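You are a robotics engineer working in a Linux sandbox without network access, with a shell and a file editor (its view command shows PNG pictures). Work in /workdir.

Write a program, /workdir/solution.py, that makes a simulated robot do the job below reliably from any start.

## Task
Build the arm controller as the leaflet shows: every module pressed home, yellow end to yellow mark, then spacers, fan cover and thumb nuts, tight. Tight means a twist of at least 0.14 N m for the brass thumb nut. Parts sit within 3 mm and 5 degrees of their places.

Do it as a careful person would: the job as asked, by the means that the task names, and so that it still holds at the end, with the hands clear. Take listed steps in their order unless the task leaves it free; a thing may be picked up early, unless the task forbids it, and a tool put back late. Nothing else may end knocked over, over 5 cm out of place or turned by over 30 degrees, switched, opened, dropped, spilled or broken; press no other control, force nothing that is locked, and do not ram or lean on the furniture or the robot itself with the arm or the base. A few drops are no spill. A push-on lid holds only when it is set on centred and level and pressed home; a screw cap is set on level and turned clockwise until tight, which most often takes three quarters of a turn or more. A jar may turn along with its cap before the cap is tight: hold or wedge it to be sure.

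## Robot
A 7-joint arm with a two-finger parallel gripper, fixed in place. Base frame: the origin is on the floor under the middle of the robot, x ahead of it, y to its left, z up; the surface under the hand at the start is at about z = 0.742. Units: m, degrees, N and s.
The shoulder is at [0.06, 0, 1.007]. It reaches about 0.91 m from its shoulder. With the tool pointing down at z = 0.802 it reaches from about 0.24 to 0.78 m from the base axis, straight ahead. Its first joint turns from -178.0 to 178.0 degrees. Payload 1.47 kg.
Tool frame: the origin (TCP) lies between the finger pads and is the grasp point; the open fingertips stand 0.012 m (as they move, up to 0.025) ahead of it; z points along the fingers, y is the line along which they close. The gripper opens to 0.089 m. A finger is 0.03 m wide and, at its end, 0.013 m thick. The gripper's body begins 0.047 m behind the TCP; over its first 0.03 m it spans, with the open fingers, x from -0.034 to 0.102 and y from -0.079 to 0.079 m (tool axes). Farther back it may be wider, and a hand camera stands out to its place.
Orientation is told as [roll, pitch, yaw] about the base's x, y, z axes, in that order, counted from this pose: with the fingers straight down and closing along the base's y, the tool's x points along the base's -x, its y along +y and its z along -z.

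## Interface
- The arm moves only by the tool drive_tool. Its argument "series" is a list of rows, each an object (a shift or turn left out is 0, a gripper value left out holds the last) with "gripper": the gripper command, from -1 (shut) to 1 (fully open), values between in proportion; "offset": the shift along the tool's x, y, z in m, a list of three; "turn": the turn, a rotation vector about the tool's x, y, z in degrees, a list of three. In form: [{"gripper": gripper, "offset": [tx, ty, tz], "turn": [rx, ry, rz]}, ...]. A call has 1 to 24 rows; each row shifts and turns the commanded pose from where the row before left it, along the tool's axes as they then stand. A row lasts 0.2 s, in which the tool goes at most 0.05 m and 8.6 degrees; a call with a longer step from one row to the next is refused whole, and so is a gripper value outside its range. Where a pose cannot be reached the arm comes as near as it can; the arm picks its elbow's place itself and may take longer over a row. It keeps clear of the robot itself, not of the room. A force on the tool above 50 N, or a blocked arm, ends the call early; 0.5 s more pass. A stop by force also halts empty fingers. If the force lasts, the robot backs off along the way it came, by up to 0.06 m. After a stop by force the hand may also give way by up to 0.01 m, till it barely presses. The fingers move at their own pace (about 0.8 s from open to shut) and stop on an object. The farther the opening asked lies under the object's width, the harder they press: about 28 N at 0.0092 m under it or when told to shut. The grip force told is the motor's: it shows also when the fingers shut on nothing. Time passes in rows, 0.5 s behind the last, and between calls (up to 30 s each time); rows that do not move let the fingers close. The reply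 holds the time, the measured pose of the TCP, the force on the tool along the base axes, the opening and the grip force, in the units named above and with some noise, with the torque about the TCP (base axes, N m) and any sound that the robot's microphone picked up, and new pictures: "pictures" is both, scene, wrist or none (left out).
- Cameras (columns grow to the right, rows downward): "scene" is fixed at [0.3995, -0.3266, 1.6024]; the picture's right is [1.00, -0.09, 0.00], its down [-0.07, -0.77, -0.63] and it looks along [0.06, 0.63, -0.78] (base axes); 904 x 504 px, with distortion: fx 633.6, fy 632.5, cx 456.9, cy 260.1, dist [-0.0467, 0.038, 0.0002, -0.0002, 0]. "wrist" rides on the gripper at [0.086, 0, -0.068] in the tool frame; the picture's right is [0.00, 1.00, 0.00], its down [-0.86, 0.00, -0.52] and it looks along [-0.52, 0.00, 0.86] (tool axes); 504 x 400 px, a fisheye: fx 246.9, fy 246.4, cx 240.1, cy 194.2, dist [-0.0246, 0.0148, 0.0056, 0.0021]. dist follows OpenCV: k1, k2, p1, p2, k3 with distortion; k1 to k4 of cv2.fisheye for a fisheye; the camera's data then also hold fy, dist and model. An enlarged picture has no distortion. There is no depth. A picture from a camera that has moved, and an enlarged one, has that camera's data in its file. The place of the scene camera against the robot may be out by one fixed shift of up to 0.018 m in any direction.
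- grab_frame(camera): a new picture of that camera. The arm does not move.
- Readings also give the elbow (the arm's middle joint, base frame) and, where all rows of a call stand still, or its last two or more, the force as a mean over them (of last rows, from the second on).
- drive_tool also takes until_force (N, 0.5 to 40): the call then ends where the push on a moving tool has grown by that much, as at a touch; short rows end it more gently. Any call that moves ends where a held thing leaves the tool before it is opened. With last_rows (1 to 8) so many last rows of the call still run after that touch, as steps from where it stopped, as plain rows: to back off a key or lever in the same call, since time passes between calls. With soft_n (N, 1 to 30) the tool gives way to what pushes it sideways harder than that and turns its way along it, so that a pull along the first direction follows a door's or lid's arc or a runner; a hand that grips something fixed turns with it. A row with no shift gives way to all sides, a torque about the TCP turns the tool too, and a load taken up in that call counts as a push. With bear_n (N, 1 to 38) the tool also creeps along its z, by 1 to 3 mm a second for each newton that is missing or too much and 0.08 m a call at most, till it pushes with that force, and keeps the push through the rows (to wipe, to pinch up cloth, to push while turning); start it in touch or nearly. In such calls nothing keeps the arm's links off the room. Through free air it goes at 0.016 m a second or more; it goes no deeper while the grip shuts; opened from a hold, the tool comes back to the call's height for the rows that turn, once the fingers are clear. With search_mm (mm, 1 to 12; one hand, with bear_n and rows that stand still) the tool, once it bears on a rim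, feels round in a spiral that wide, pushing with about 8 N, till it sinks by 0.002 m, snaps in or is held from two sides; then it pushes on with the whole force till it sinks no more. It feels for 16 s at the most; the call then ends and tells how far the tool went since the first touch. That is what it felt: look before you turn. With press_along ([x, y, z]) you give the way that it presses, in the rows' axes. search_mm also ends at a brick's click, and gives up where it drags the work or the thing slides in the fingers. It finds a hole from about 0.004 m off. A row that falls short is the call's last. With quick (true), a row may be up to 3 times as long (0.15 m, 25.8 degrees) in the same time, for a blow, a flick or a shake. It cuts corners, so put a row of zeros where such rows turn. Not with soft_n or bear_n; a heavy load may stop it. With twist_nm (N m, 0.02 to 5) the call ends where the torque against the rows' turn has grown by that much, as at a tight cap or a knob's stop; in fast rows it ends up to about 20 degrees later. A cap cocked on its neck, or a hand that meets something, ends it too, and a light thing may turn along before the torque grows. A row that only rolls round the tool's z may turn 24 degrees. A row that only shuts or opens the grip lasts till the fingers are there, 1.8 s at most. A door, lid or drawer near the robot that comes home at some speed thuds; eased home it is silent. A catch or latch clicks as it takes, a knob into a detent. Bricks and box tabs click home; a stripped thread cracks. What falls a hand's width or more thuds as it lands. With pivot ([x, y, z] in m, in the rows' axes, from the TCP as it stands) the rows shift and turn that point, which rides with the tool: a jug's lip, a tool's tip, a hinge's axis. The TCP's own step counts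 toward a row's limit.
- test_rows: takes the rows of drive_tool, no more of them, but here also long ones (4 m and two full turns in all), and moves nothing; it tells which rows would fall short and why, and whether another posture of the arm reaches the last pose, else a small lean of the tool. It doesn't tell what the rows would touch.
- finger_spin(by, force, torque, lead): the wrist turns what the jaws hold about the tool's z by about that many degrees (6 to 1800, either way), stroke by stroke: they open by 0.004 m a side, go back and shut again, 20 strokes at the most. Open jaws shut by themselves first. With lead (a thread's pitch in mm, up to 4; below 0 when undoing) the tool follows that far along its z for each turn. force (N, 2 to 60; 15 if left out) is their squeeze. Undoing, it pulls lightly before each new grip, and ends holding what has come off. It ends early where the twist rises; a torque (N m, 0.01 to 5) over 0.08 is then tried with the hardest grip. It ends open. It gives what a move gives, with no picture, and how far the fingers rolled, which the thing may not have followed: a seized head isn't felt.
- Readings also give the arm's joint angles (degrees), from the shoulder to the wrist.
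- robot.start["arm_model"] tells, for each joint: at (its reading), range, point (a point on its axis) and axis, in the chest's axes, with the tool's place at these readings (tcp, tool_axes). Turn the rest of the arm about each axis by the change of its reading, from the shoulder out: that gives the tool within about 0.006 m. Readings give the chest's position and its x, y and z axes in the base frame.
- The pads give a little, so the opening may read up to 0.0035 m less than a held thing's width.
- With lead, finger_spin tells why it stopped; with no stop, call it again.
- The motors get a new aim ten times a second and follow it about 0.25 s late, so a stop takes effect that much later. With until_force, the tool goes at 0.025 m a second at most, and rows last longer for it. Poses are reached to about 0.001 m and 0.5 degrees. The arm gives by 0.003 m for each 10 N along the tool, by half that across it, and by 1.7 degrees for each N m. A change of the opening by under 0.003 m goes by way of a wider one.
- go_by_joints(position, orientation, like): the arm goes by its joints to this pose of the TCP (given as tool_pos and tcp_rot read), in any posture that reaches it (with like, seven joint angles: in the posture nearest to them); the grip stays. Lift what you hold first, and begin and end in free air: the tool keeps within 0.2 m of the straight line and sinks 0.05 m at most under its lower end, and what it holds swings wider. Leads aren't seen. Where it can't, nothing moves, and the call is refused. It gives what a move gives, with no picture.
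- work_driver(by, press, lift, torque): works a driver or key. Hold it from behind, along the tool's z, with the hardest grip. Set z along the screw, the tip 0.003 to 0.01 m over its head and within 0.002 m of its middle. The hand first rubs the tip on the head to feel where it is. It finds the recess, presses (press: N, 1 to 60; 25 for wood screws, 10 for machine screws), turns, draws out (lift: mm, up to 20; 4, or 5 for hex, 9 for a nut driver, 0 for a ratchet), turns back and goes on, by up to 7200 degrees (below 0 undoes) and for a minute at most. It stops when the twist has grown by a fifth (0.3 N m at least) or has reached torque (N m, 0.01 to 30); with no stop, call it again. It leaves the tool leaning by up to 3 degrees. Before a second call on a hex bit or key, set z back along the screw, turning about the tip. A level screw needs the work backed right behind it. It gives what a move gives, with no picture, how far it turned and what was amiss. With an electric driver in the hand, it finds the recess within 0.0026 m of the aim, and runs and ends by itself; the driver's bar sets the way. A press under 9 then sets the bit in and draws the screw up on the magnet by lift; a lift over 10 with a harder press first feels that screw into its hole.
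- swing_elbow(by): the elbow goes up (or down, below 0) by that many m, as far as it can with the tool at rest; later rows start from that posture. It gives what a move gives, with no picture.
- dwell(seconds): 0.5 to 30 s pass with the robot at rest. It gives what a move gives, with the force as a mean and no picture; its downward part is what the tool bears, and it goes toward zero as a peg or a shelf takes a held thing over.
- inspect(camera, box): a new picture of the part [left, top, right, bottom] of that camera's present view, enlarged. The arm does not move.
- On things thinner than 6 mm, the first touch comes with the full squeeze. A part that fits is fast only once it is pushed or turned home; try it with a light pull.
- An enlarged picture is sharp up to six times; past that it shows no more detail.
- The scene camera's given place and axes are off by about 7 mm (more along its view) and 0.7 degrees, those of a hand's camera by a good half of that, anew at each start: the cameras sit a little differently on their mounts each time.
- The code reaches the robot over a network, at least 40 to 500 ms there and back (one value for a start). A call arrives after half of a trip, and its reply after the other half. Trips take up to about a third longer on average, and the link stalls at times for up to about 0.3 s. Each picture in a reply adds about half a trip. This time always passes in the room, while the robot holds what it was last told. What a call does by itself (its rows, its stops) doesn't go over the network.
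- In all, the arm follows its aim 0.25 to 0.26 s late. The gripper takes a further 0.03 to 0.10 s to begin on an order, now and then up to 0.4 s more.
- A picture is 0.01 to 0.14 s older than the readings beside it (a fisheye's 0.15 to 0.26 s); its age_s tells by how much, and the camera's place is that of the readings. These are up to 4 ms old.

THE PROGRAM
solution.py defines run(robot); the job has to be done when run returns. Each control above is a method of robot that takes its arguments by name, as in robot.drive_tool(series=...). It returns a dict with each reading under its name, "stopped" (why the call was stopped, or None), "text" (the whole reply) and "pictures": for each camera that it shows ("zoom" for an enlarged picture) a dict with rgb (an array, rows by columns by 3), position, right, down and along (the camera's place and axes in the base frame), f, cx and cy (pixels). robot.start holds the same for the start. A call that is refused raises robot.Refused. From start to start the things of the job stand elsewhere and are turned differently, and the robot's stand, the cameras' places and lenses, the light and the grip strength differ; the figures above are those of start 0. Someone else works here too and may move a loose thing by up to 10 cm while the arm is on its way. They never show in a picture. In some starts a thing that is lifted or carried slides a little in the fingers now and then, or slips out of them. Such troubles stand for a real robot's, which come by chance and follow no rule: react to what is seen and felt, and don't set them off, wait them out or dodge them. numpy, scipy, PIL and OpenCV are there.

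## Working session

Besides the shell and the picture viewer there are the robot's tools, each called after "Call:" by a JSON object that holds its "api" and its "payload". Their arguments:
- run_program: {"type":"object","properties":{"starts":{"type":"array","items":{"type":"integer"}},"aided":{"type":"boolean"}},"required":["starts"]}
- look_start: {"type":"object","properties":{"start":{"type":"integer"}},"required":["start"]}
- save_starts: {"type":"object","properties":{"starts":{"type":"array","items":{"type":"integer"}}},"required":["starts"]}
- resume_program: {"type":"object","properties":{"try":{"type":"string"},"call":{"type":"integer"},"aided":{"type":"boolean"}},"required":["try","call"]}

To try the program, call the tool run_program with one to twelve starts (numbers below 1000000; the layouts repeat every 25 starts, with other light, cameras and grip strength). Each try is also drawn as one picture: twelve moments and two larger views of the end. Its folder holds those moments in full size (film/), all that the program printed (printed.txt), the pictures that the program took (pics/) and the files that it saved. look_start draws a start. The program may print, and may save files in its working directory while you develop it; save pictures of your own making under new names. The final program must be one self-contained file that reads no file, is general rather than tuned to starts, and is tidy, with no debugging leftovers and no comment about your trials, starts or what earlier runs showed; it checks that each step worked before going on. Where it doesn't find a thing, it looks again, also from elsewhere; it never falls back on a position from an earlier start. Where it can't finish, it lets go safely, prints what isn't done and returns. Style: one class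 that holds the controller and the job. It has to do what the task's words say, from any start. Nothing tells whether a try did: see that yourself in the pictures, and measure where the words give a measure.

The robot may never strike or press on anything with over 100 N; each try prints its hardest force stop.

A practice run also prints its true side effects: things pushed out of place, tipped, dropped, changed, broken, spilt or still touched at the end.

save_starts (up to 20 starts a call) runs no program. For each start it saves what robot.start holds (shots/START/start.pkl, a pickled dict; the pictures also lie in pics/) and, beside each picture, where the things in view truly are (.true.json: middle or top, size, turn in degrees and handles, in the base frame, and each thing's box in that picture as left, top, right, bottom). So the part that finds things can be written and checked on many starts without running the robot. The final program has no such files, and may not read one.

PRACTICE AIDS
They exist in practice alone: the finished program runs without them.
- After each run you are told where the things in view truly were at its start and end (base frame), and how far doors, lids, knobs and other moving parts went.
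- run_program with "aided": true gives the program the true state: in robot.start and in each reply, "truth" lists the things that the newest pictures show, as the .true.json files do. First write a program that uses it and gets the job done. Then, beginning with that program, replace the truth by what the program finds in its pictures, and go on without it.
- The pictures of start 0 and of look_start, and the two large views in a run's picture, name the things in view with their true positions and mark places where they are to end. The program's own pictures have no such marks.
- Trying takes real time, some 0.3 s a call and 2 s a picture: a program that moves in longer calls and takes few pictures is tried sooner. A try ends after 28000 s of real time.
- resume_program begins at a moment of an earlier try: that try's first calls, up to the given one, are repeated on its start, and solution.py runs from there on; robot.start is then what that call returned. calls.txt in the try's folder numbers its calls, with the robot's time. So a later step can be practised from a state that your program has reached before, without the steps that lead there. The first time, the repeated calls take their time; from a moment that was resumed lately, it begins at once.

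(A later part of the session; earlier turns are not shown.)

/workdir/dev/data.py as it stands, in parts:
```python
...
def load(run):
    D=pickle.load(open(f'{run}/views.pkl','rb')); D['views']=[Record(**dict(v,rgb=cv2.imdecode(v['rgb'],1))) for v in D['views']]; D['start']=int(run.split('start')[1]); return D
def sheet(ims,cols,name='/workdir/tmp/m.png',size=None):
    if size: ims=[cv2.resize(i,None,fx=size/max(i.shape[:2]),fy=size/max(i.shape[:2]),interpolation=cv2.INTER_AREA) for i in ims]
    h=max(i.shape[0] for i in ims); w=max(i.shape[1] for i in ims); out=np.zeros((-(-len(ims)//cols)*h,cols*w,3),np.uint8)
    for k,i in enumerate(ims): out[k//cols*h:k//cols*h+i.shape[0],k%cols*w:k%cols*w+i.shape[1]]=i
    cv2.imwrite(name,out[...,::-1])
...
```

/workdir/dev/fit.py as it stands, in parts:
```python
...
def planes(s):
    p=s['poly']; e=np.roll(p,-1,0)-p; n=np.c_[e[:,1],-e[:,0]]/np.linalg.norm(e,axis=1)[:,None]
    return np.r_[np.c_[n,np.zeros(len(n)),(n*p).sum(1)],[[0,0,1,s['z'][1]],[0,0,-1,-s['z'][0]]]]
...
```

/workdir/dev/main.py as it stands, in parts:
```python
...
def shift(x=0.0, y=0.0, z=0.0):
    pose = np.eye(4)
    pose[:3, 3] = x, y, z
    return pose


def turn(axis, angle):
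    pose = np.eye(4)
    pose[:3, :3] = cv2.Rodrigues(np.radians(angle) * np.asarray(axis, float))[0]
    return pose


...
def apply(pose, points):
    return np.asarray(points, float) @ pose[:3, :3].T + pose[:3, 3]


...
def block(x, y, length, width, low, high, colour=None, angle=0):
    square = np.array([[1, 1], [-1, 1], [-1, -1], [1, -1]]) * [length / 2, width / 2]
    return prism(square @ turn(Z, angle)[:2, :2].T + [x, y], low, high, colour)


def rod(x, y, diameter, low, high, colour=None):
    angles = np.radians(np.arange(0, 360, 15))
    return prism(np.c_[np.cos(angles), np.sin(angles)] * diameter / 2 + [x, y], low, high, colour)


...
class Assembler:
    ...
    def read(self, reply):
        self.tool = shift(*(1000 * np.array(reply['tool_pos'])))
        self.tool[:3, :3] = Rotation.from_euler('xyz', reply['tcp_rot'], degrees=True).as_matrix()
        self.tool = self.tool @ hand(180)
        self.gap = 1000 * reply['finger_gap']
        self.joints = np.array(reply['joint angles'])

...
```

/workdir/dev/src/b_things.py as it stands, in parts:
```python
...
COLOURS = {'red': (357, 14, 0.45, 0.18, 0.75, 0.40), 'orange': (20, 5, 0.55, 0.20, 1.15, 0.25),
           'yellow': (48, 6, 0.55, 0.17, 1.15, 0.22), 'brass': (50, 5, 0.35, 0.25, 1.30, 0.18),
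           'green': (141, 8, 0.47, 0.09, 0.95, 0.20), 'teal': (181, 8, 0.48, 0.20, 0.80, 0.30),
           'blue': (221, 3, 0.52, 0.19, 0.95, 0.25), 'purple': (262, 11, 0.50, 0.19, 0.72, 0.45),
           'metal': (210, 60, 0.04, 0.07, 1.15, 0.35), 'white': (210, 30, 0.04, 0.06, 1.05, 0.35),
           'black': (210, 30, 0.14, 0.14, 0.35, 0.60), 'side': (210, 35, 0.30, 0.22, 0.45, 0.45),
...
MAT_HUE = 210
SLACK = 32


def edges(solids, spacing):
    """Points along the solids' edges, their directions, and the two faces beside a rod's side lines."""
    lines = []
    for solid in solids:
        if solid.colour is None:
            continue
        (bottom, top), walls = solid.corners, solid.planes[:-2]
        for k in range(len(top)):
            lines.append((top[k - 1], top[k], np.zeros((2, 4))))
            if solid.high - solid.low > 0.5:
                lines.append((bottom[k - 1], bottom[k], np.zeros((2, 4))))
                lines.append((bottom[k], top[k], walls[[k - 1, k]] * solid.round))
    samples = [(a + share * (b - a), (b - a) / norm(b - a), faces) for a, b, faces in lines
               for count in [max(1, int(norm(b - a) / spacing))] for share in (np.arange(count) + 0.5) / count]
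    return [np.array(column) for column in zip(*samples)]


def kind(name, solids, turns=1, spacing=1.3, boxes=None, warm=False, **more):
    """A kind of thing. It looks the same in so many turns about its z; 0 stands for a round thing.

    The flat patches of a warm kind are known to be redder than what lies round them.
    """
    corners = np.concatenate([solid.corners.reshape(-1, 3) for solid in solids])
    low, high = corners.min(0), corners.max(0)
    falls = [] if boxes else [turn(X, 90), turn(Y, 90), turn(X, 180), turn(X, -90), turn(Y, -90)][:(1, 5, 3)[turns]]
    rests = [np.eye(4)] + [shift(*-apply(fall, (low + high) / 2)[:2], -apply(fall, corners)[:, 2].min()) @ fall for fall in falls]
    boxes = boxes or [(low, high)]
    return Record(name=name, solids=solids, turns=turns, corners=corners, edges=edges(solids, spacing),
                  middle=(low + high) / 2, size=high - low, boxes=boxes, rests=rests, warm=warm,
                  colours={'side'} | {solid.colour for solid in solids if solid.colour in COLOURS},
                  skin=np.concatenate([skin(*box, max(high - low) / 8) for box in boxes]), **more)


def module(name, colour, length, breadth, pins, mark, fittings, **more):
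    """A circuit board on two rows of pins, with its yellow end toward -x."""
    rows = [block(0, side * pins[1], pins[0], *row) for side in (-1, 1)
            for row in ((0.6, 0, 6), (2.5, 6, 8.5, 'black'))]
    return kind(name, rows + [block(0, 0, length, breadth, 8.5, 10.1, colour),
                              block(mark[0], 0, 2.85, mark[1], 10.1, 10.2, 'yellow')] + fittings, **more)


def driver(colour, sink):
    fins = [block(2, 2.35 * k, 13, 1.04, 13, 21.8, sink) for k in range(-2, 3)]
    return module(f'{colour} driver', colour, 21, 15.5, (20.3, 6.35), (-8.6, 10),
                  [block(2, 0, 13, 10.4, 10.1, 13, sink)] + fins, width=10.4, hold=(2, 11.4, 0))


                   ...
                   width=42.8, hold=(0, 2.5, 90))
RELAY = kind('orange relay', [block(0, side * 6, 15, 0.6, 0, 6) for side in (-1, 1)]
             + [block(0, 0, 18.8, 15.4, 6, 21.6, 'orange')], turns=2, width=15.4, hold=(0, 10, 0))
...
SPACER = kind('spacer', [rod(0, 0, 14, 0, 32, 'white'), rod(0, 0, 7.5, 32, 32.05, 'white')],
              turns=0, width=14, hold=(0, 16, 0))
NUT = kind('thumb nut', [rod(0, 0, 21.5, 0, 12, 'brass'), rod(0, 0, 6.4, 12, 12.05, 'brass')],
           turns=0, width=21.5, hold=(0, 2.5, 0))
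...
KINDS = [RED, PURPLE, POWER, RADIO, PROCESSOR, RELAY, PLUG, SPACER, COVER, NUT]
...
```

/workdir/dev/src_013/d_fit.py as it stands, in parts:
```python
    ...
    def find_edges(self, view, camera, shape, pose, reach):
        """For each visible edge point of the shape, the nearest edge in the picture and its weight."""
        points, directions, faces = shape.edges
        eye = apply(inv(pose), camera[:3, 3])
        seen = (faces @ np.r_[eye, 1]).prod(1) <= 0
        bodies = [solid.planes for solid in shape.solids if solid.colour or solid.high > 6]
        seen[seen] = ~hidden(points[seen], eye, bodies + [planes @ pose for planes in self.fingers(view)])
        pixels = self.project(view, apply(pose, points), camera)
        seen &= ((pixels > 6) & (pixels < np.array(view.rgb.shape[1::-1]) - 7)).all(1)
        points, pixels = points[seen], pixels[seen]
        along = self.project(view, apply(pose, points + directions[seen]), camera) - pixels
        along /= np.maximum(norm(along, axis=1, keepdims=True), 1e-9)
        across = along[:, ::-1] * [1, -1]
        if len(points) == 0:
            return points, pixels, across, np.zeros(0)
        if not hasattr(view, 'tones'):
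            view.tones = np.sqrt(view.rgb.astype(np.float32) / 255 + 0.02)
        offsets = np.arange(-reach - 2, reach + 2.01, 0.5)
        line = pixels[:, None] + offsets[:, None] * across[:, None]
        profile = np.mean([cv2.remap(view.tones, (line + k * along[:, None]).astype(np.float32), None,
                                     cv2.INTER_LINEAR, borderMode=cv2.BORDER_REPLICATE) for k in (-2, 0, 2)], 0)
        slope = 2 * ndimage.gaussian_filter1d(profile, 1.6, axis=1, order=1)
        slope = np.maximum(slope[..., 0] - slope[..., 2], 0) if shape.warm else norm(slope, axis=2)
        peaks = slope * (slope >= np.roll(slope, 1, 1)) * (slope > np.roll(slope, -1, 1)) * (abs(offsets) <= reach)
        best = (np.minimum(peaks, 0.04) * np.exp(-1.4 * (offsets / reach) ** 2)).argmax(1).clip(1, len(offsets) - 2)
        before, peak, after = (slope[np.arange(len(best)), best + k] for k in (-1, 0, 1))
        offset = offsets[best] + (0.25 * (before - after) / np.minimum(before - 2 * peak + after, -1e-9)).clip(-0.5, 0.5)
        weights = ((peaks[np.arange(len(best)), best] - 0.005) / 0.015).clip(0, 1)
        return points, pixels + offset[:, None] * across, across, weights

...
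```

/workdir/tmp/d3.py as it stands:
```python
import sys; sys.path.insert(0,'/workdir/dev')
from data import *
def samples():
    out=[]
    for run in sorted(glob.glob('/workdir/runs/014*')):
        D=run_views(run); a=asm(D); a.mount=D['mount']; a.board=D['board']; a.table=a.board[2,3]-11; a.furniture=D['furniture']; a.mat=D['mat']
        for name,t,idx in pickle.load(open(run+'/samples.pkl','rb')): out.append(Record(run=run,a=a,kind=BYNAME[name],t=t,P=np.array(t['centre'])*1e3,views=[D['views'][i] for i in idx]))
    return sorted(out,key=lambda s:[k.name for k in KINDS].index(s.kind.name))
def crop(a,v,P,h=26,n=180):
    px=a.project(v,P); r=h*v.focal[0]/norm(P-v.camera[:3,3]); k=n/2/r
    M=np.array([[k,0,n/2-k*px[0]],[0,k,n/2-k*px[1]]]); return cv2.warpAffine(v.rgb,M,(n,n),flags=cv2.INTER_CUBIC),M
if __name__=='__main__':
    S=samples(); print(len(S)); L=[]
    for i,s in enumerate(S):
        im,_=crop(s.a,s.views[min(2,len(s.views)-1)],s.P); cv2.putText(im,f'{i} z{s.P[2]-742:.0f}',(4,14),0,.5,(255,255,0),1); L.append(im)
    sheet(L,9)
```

View /workdir/tmp/m.png

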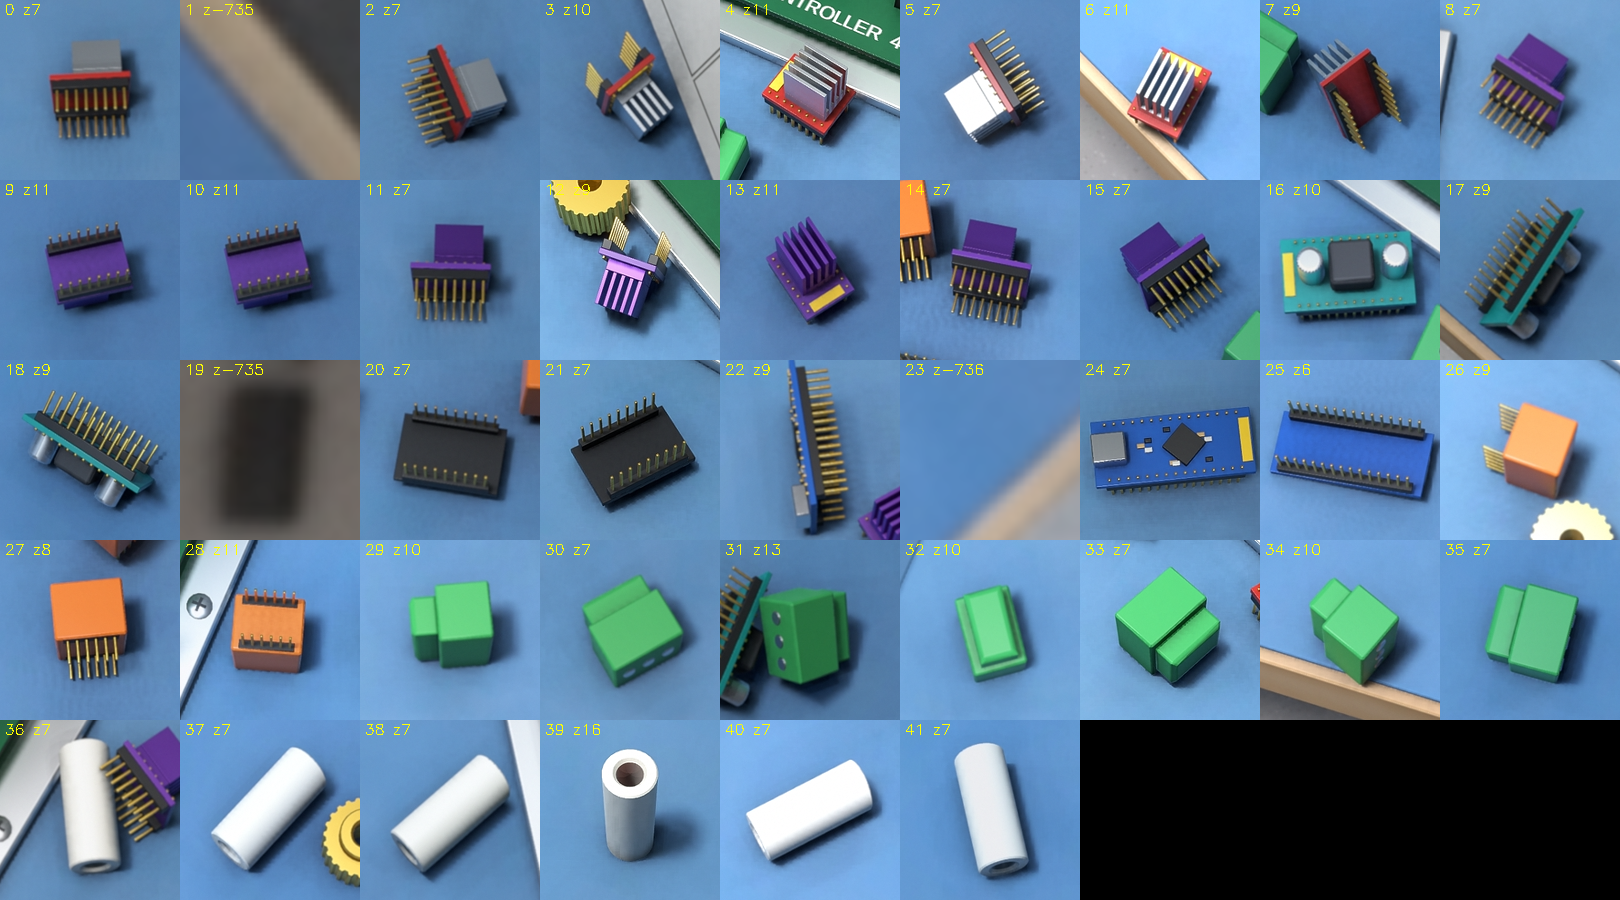

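```bash
cd /workdir; cat > tmp/d4.py <<'EOF'
from d3 import *
S=samples()
for i,s in enumerate(S): t=s.t; print(i,s.kind.name[:10],t['size'],t.get('yaw'),t.get('tilt'),t.get('foot_top_z'),len(s.views))
L=[]
for i in (0,3,7,9,17,22,25,26,27,28,20,12):
    for v in S[i].views[1:4]: L.append(crop(S[i].a,v,S[i].P,22,260)[0])
sheet(L,6)
EOF
python3 tmp/d4.py; grep -h -A12 'gap 0.2$' runs/014_start33/trace.txt | head -0; for r in 33 32 35 31; do grep -l 'gap 0.2$' runs/014_start$r/trace.txt; done
```

```text
0 red driver [0.021, 0.016, 0.022] -35.0 102 [0.739, 0.759] 4
1 red driver [0.021, 0.016, 0.022] -74.0 102 [-0.003, 0.017] 1
2 red driver [0.021, 0.016, 0.022] -80.0 102 [0.739, 0.759] 4
3 red driver [0.021, 0.016, 0.022] 155.0 99 [0.74, 0.764] 4
4 red driver [0.021, 0.016, 0.022] -54.0 0 [0.742, 0.764] 4
5 red driver [0.021, 0.016, 0.022] -60.0 102 [0.739, 0.759] 4
6 red driver [0.021, 0.016, 0.022] -116.0 0 [0.742, 0.764] 4
7 red driver [0.021, 0.016, 0.022] 108.0 117 [0.737, 0.765] 4
8 purple dri [0.021, 0.016, 0.022] 111.0 102 [0.739, 0.759] 4
9 purple dri [0.021, 0.016, 0.022] 167.0 180 [0.742, 0.764] 4
10 purple dri [0.021, 0.016, 0.022] 167.0 180 [0.742, 0.764] 4
11 purple dri [0.021, 0.016, 0.022] -5.0 102 [0.739, 0.759] 4
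12 purple dri [0.021, 0.016, 0.022] -102.0 117 [0.737, 0.765] 4
13 purple dri [0.021, 0.016, 0.022] 100.0 0 [0.742, 0.764] 4
14 purple dri [0.021, 0.016, 0.022] 139.0 102 [0.739, 0.759] 4
15 purple dri [0.021, 0.016, 0.022] -156.0 102 [0.739, 0.759] 4
16 teal power [0.036, 0.02, 0.019] -5.0 0 [0.742, 0.761] 4
17 teal power [0.036, 0.02, 0.019] -126.0 121 [0.737, 0.765] 4
18 teal power [0.036, 0.02, 0.019] 126.0 121 [0.737, 0.765] 4
19 black radi [0.029, 0.019, 0.014] 176.0 180 [0.0, 0.014] 1
20 black radi [0.029, 0.019, 0.014] -22.0 180 [0.742, 0.756] 4
21 black radi [0.029, 0.019, 0.014] -162.0 180 [0.742, 0.756] 4
22 blue proce [0.043, 0.018, 0.014] -109.0 90 [0.742, 0.76] 4
23 blue proce [0.043, 0.018, 0.014] -122.0 173 [-0.004, 0.015] 1
24 blue proce [0.043, 0.018, 0.014] 111.0 0 [0.742, 0.756] 4
25 blue proce [0.043, 0.018, 0.014] -43.0 173 [0.738, 0.757] 4
26 orange rel [0.019, 0.016, 0.022] 87.0 90 [0.742, 0.761] 4
27 orange rel [0.019, 0.016, 0.022] -21.0 90 [0.742, 0.758] 4
28 orange rel [0.019, 0.016, 0.022] 153.0 180 [0.742, 0.763] 4
29 green plug [0.021, 0.015, 0.021] -50.0 90 [0.742, 0.763] 4
30 green plug [0.021, 0.015, 0.021] 170.0 90 [0.742, 0.757] 4
31 green plug [0.021, 0.015, 0.021] 91.0 63 [0.739, 0.771] 4
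32 green plug [0.021, 0.015, 0.021] -88.0 180 [0.742, 0.763] 4
33 green plug [0.021, 0.015, 0.021] -132.0 90 [0.742, 0.757] 4
34 green plug [0.021, 0.015, 0.021] 121.0 90 [0.742, 0.763] 4
35 green plug [0.021, 0.015, 0.021] -111.0 90 [0.742, 0.757] 4
36 spacer [0.014, 0.013, 0.032] -8.0 92 [0.739, 0.76] 4
37 spacer [0.014, 0.013, 0.032] -64.0 90 [0.739, 0.758] 4
38 spacer [0.014, 0.013, 0.032] 166.0 90 [0.739, 0.758] 4
39 spacer [0.014, 0.013, 0.032] -104.0 0 [0.742, 0.774] 4
40 spacer [0.014, 0.013, 0.032] 106.0 90 [0.739, 0.758] 4
41 spacer [0.014, 0.013, 0.032] -176.0 90 [0.742, 0.755] 4
runs/014_start32/trace.txt
```

View /workdir/tmp/m.png

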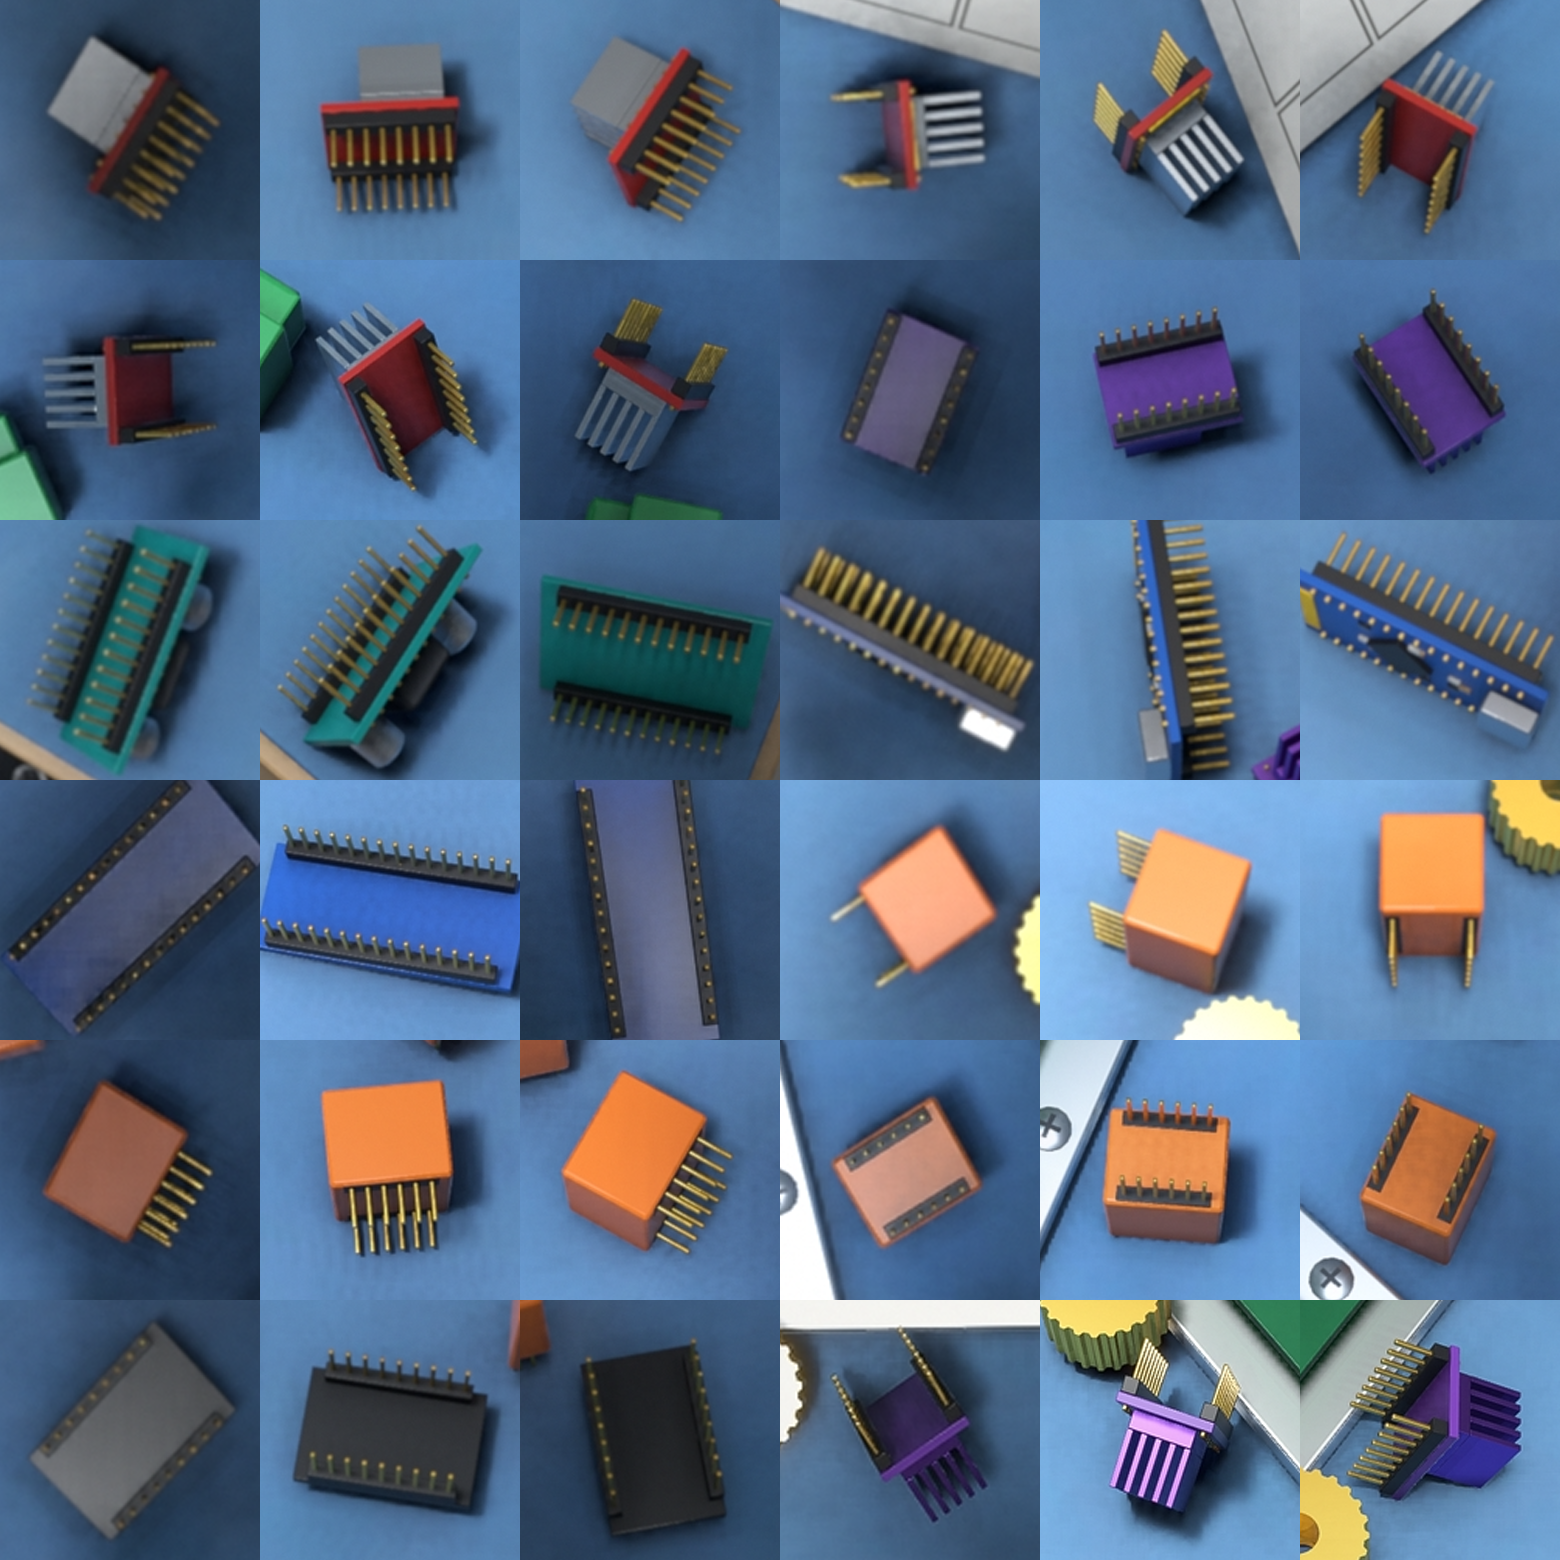

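```bash
cd /workdir; cat > tmp/d5.py <<'EOF'
from d3 import *
S=samples(); L=[]
for i in (37,12,26):
    s=S[i]
    for v in s.views[1:4]: L.append(crop(s.a,v,s.P,60,380)[0])
for run in sorted(glob.glob('/workdir/runs/014*')):
    log=pickle.load(open(run+'/log.pkl','rb')); seen={}
    for e in log:
        for t in e.get('truth') or []:
            if 'nut' in t['name']: seen[(round(t['centre'][0],2),round(t['centre'][1],2))]=(t.get('tilt'),t['size'],t.get('foot_top_z'))
    print(run[-7:],seen)
sheet(L,3)
EOF
python3 tmp/d5.py
```

```text
start25 {}
start28 {}
start31 {}
start32 {}
start33 {}
start35 {}
```

View /workdir/tmp/m.png

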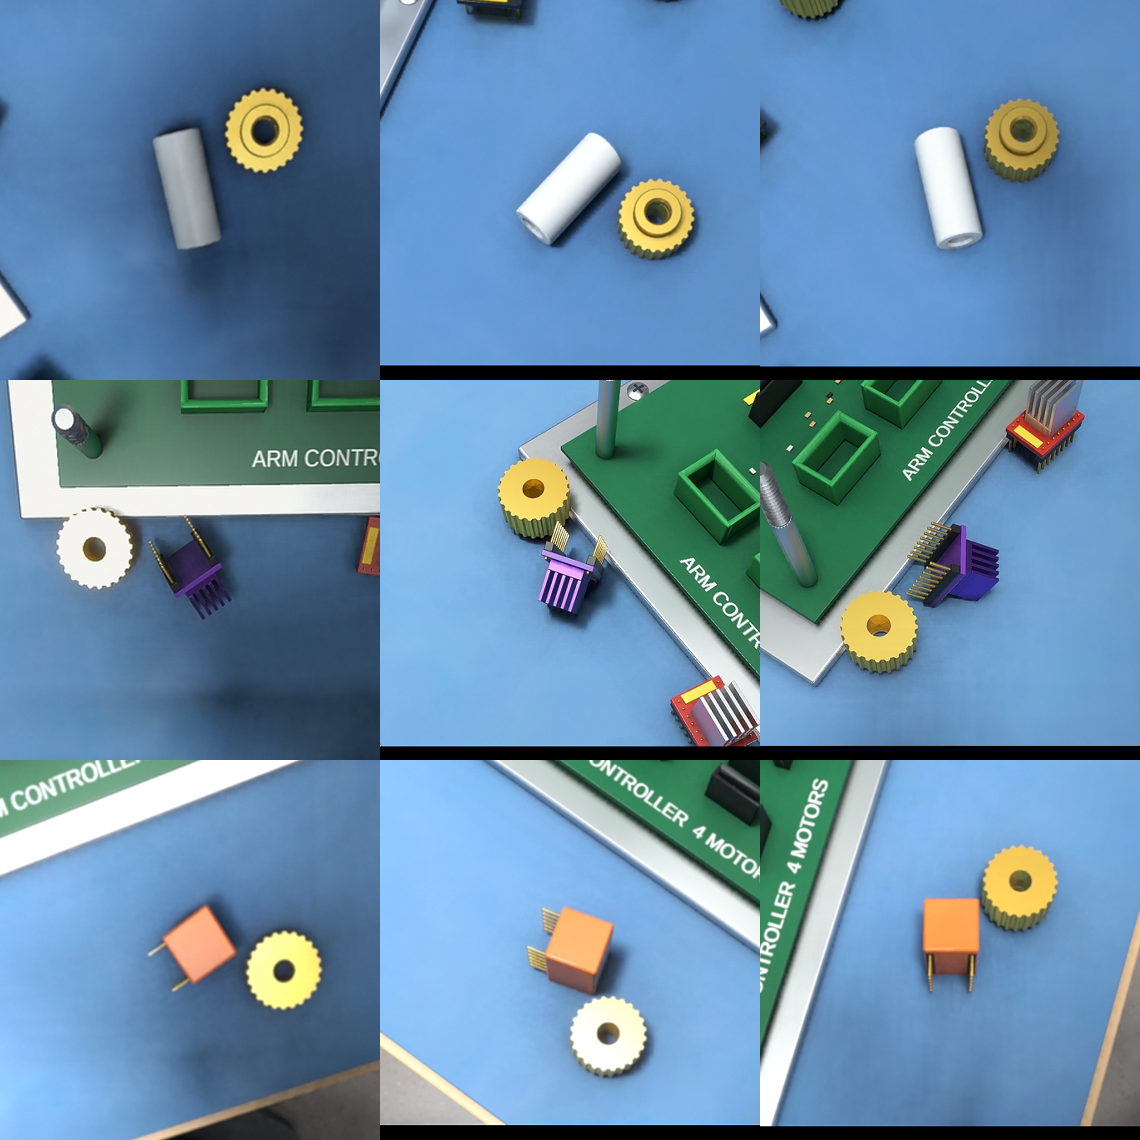

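```bash
cd /workdir; cat tmp/t2.py tmp/t3.py | head -80; python3 - <<'EOF'
p='dev/src/b_things.py'; s=open(p).read()
a=s.index('def edges(solids'); b=s.index('def driver(')
s=s[:a]+'''def edges(solids, spacing):
    """Points along the solids' edges, their directions, and the two faces beside a rod's side lines."""
    lines, plain = [], np.zeros((2, 4))
    for solid in solids:
        (bottom, top), walls = solid.corners, solid.planes[:-2]
        if solid.colour == 'pins':
            count = round(norm(top[1] - top[0]) / PIN_PITCH)
            pins = top.mean(0) + np.outer(np.arange(count) - (count - 1) / 2, X * PIN_PITCH)
            lines += [(pin * [1, 1, 0], pin, plain) for pin in pins]
        elif solid.colour is not None:
            for k in range(len(top)):
                lines.append((top[k - 1], top[k], plain))
                if solid.high - solid.low > 0.5:
                    lines.append((bottom[k - 1], bottom[k], plain))
                    lines.append((bottom[k], top[k], walls[[k - 1, k]] * solid.round))
    samples = [(a + share * (b - a), (b - a) / norm(b - a), faces) for a, b, faces in lines
               for count in [max(1, int(norm(b - a) / spacing))] for share in (np.arange(count) + 0.5) / count]
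    return [np.array(column) for column in zip(*samples)]


def toppling(shape, pose, axis):
    """For each whole degree of turn about a level axis: the height of the centre of mass, and the turn it topples to."""
    arms, turns = apply(pose, shape.corners) - apply(pose, shape.balance), np.arange(360)
    heights = -(np.outer(np.cos(np.radians(turns)), arms[:, 2])
                + np.outer(np.sin(np.radians(turns)), np.cross(axis, arms)[:, 2])).min(1)
    ends = (turns - 1 + np.argmin([np.roll(heights, 1), heights, np.roll(heights, -1)], 0)) % 360
    for _ in range(8):
        ends = ends[ends]
    return heights, ends


def grounded(shape, pose):
    """The shape turned as in the pose, with its middle over the origin and its lowest point at height 0."""
    return shift(*-apply(pose, shape.middle)[:2], -apply(pose, shape.corners)[:, 2].min()) @ pose


def rests(shape):
    """The poses in which the shape can lie, upright first."""
    return [grounded(shape, turn(axis, angle)) for axis in ((X, Y) if shape.turns else (X,))
            for angle in np.unique(toppling(shape, np.eye(4), axis)[1])
            if (shape.turns == 1 or angle <= 180) and (axis is X or angle % 180) and (shape is not SPACER or angle < 180)]


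def kind(name, solids, turns=1, spacing=1.3, boxes=None, warm=False, **more):
    """A kind of thing. It looks the same in so many turns about its z; 0 stands for a round thing.

    The flat patches of a warm kind are known to be redder than what lies round them.
    """
    corners = np.concatenate([solid.corners.reshape(-1, 3) for solid in solids])
    low, high = corners.min(0), corners.max(0)
    boxes = boxes or [(low, high)]
    volumes = [cv2.contourArea(solid.corners[0, :, :2].astype(np.float32)) * (solid.high - solid.low) for solid in solids]
    return Record(name=name, solids=solids, turns=turns, corners=corners, edges=edges(solids, spacing),
                  middle=(low + high) / 2, size=high - low, boxes=boxes, warm=warm,
                  balance=np.average([solid.corners.mean((0, 1)) for solid in solids], 0, volumes),
                  colours={'side'} | {solid.colour for solid in solids if solid.colour in COLOURS},
                  skin=np.concatenate([skin(*box, max(high - low) / 8) for box in boxes]), **more)


def module(name, colour, length, breadth, pins, mark, fittings, **more):
    """A circuit board on two rows of pins, with its yellow end toward -x."""
    rows = [block(0, side * pins[1], pins[0], *row) for side in (-1, 1)
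            for row in ((0.6, 0, 6, 'pins'), (2.5, 6, 8.5, 'black'))]
    return kind(name, rows + [block(0, 0, length, breadth, 8.5, 10.1, colour),
                              block(mark[0], 0, 2.85, mark[1], 10.1, 10.2, 'yellow')] + fittings, **more)


'''+s[b:]
s=s.replace("SLACK = 32\n","SLACK = 32\nPIN_PITCH = 2.54\n")
s=s.replace("[block(0, side * 6, 15, 0.6, 0, 6) for side in (-1, 1)]","[block(0, side * 6, 15, *row) for side in (-1, 1) for row in ((0.6, 0, 6, 'pins'), (2.5, 5.8, 6, 'black'))]")
s=s.replace("[rod(0, 0, 21.5, 0, 12, 'brass'), rod(0, 0, 6.4, 12, 12.05, 'brass')]","[rod(0, 0, 12.8, 0, 3, 'brass'), rod(0, 0, 21.5, 3, 12, 'brass')]\n           + [rod(0, 0, 6.4, height, height + 0.05, 'brass') for height in (-0.05, 12)]")
open(p,'w').write(s)
p='dev/src/d_fit.py'; s=open(p).read()
s=s.replace("if solid.colour or solid.high > 6]","if solid.colour != 'pins' and (solid.colour or solid.high > 6)]")
open(p,'w').write(s)
EOF
dev/build.sh; python3 - <<'EOF'
import sys; sys.path.insert(0,'/workdir/dev')
from main import *
for k in KINDS:
    print(k.name,k.balance.round(1),len(k.edges[0]),[(np.round(Rotation.from_matrix(r[:3,:3]).as_rotvec(degrees=True)).astype(int).tolist()[:2]) for r in rests(k)])
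EOF
```

```text
import os; os.environ['OMP_NUM_THREADS']=os.environ['OPENBLAS_NUM_THREADS']='1'
import sys; sys.path.insert(0,'/workdir/dev')
from data import *
import time
out=[]
for r in RUNS[int(sys.argv[1])::2]:
  D,a=calibrated(r); V=D['views']; B=a.board; t0=time.time()
  bodies=[region(B,*b) for b in BOARD.boxes[:2]]+[region(B,lo+(-20,),hi+(-10,)) for lo,hi in (((-900,-900),(-380,900)),((355,-900),(900,900)),((-900,-900),(900,-185)),((-900,378),(900,900)))]
  for i,v in enumerate(V):
    if v.tag!=sys.argv[2]: continue
    lf=region(B@shift({11:-70,5:-20,10:-10}.get(D['start'],0),178,-11)@turn(X,-30),(-220,0,-100),(220,300,300))
    lf=np.r_[lf,region(B,(-900,178,-900),(900,900,900))[4:5]]
    for x in a.sightings(v,KINDS,bodies+[lf]):
        tr=[(K.name,T) for K,T,t in truths(v) if norm((T-x.pose)[:2,3])<12]
        out.append(dict(start=D['start'],run=r,i=i,peak=x.peak,n=x.kind.name,merit=x.merit,q=x.merit,mean=x.lead,T=x.pose,tr=tr,crop=cv2.getRectSubPix(x.sheet.rgb,(70,70),x.pixel)))
  print(D['start'],round(time.time()-t0),len(out),end='; ')
pickle.dump(out,open(f'/workdir/tmp/det{sys.argv[1]}.pkl','wb'))
import sys; sys.path.insert(0,'/workdir/dev')
from data import *
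O=pickle.load(open('/workdir/tmp/det0.pkl','rb'))+pickle.load(open('/workdir/tmp/det1.pkl','rb'))
good={}; bad=[]
for o in O:
    n=o['n']
    ok=o['tr'] and o['tr'][0][0]==n
    if ok:
        d=difference(o['tr'][0][1],o['T']); per={'orange relay':180,'green plug':180,'fan cover':180,'spacer':1e-3,'thumb nut':1e-3}.get(n,360); e=(d[5]+per/2)%per-per/2
        ok=abs(e)<4 and norm(d[:2])<2 or n=='spacer' and norm(d[:2])<2; o['e']='%.0f %.0f'%(e,norm(d[:2]))
    if n=='thumb nut' and o['merit']>.65 and not o['tr']: ok=True
    if o['merit']==0: continue
    if ok: good.setdefault(n,[]).append((o['mean'],o['q'],o['merit'],o['peak']))
    else: bad.append(o)
print()
for n,g in good.items(): g=np.array(g); print(n,len(g),'lead',np.percentile(g[:,0],[0,10,50]),'q',np.percentile(g[:,1],[0,10,50]),'merit',np.percentile(g[:,2],[0,10,50]),'peak',g[:,3].min().round(2))
ims=[]
bad.sort(key=lambda o:-o['merit']-bool(o['tr']))
for o in bad:
    n=o['n']
    im=cv2.resize(o['crop'],(120,120)); 
    for k,t in enumerate((n.split()[-1 if n[0] in 'tgo' else 0]+(' T:'+o['tr'][0][0][:5] if o['tr'] else ''),'%.2f %.2f '%(o['mean'],o['q'])+o.get('e',''))): cv2.putText(im,t,(2,12+102*k),0,.42,(255,255,0) if not o['tr'] else (255,0,0),1)
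    ims.append(im)
print(len(bad),len(ims)); sheet(ims[:90],15)
1213 main.py
red driver [ 1.  -0.  11.5] 750 [[0, 0], [102, 0], [180, 0], [-102, 0], [0, 99], [0, -117]]
purple driver [ 1.  -0.  11.5] 750 [[0, 0], [102, 0], [180, 0], [-102, 0], [0, 99], [0, -117]]
teal power module [ 0.5 -0.  10.6] 962 [[0, 0], [127, 0], [180, 0], [-127, 0], [0, 73], [0, 103], [0, -119], [0, -72]]
black radio module [1.  0.  9.3] 514 [[0, 0], [91, 0], [180, 0], [-91, 0], [0, 78], [0, 90], [0, -90], [0, -78]]
blue processor [ 1.7 -0.   8.5] 682 [[0, 0], [87, 0], [180, 0], [-87, 0], [0, 74], [0, -174], [0, -74]]
orange relay [ 0.   0.  13.5] 244 [[0, 0], [90, 0], [180, 0], [0, 90]]
green plug [ 0.  -0.  11.5] 316 [[0, 0], [90, 0], [180, 0], [0, 90]]
spacer [-0.  0. 16.] 648 [[0, 0], [90, 0]]
fan cover [ 0.  -0.  12.3] 528 [[0, 0], [180, 0]]
thumb nut [-0.  -0.   6.9] 384 [[0, 0], [90, 0], [180, 0]]
```

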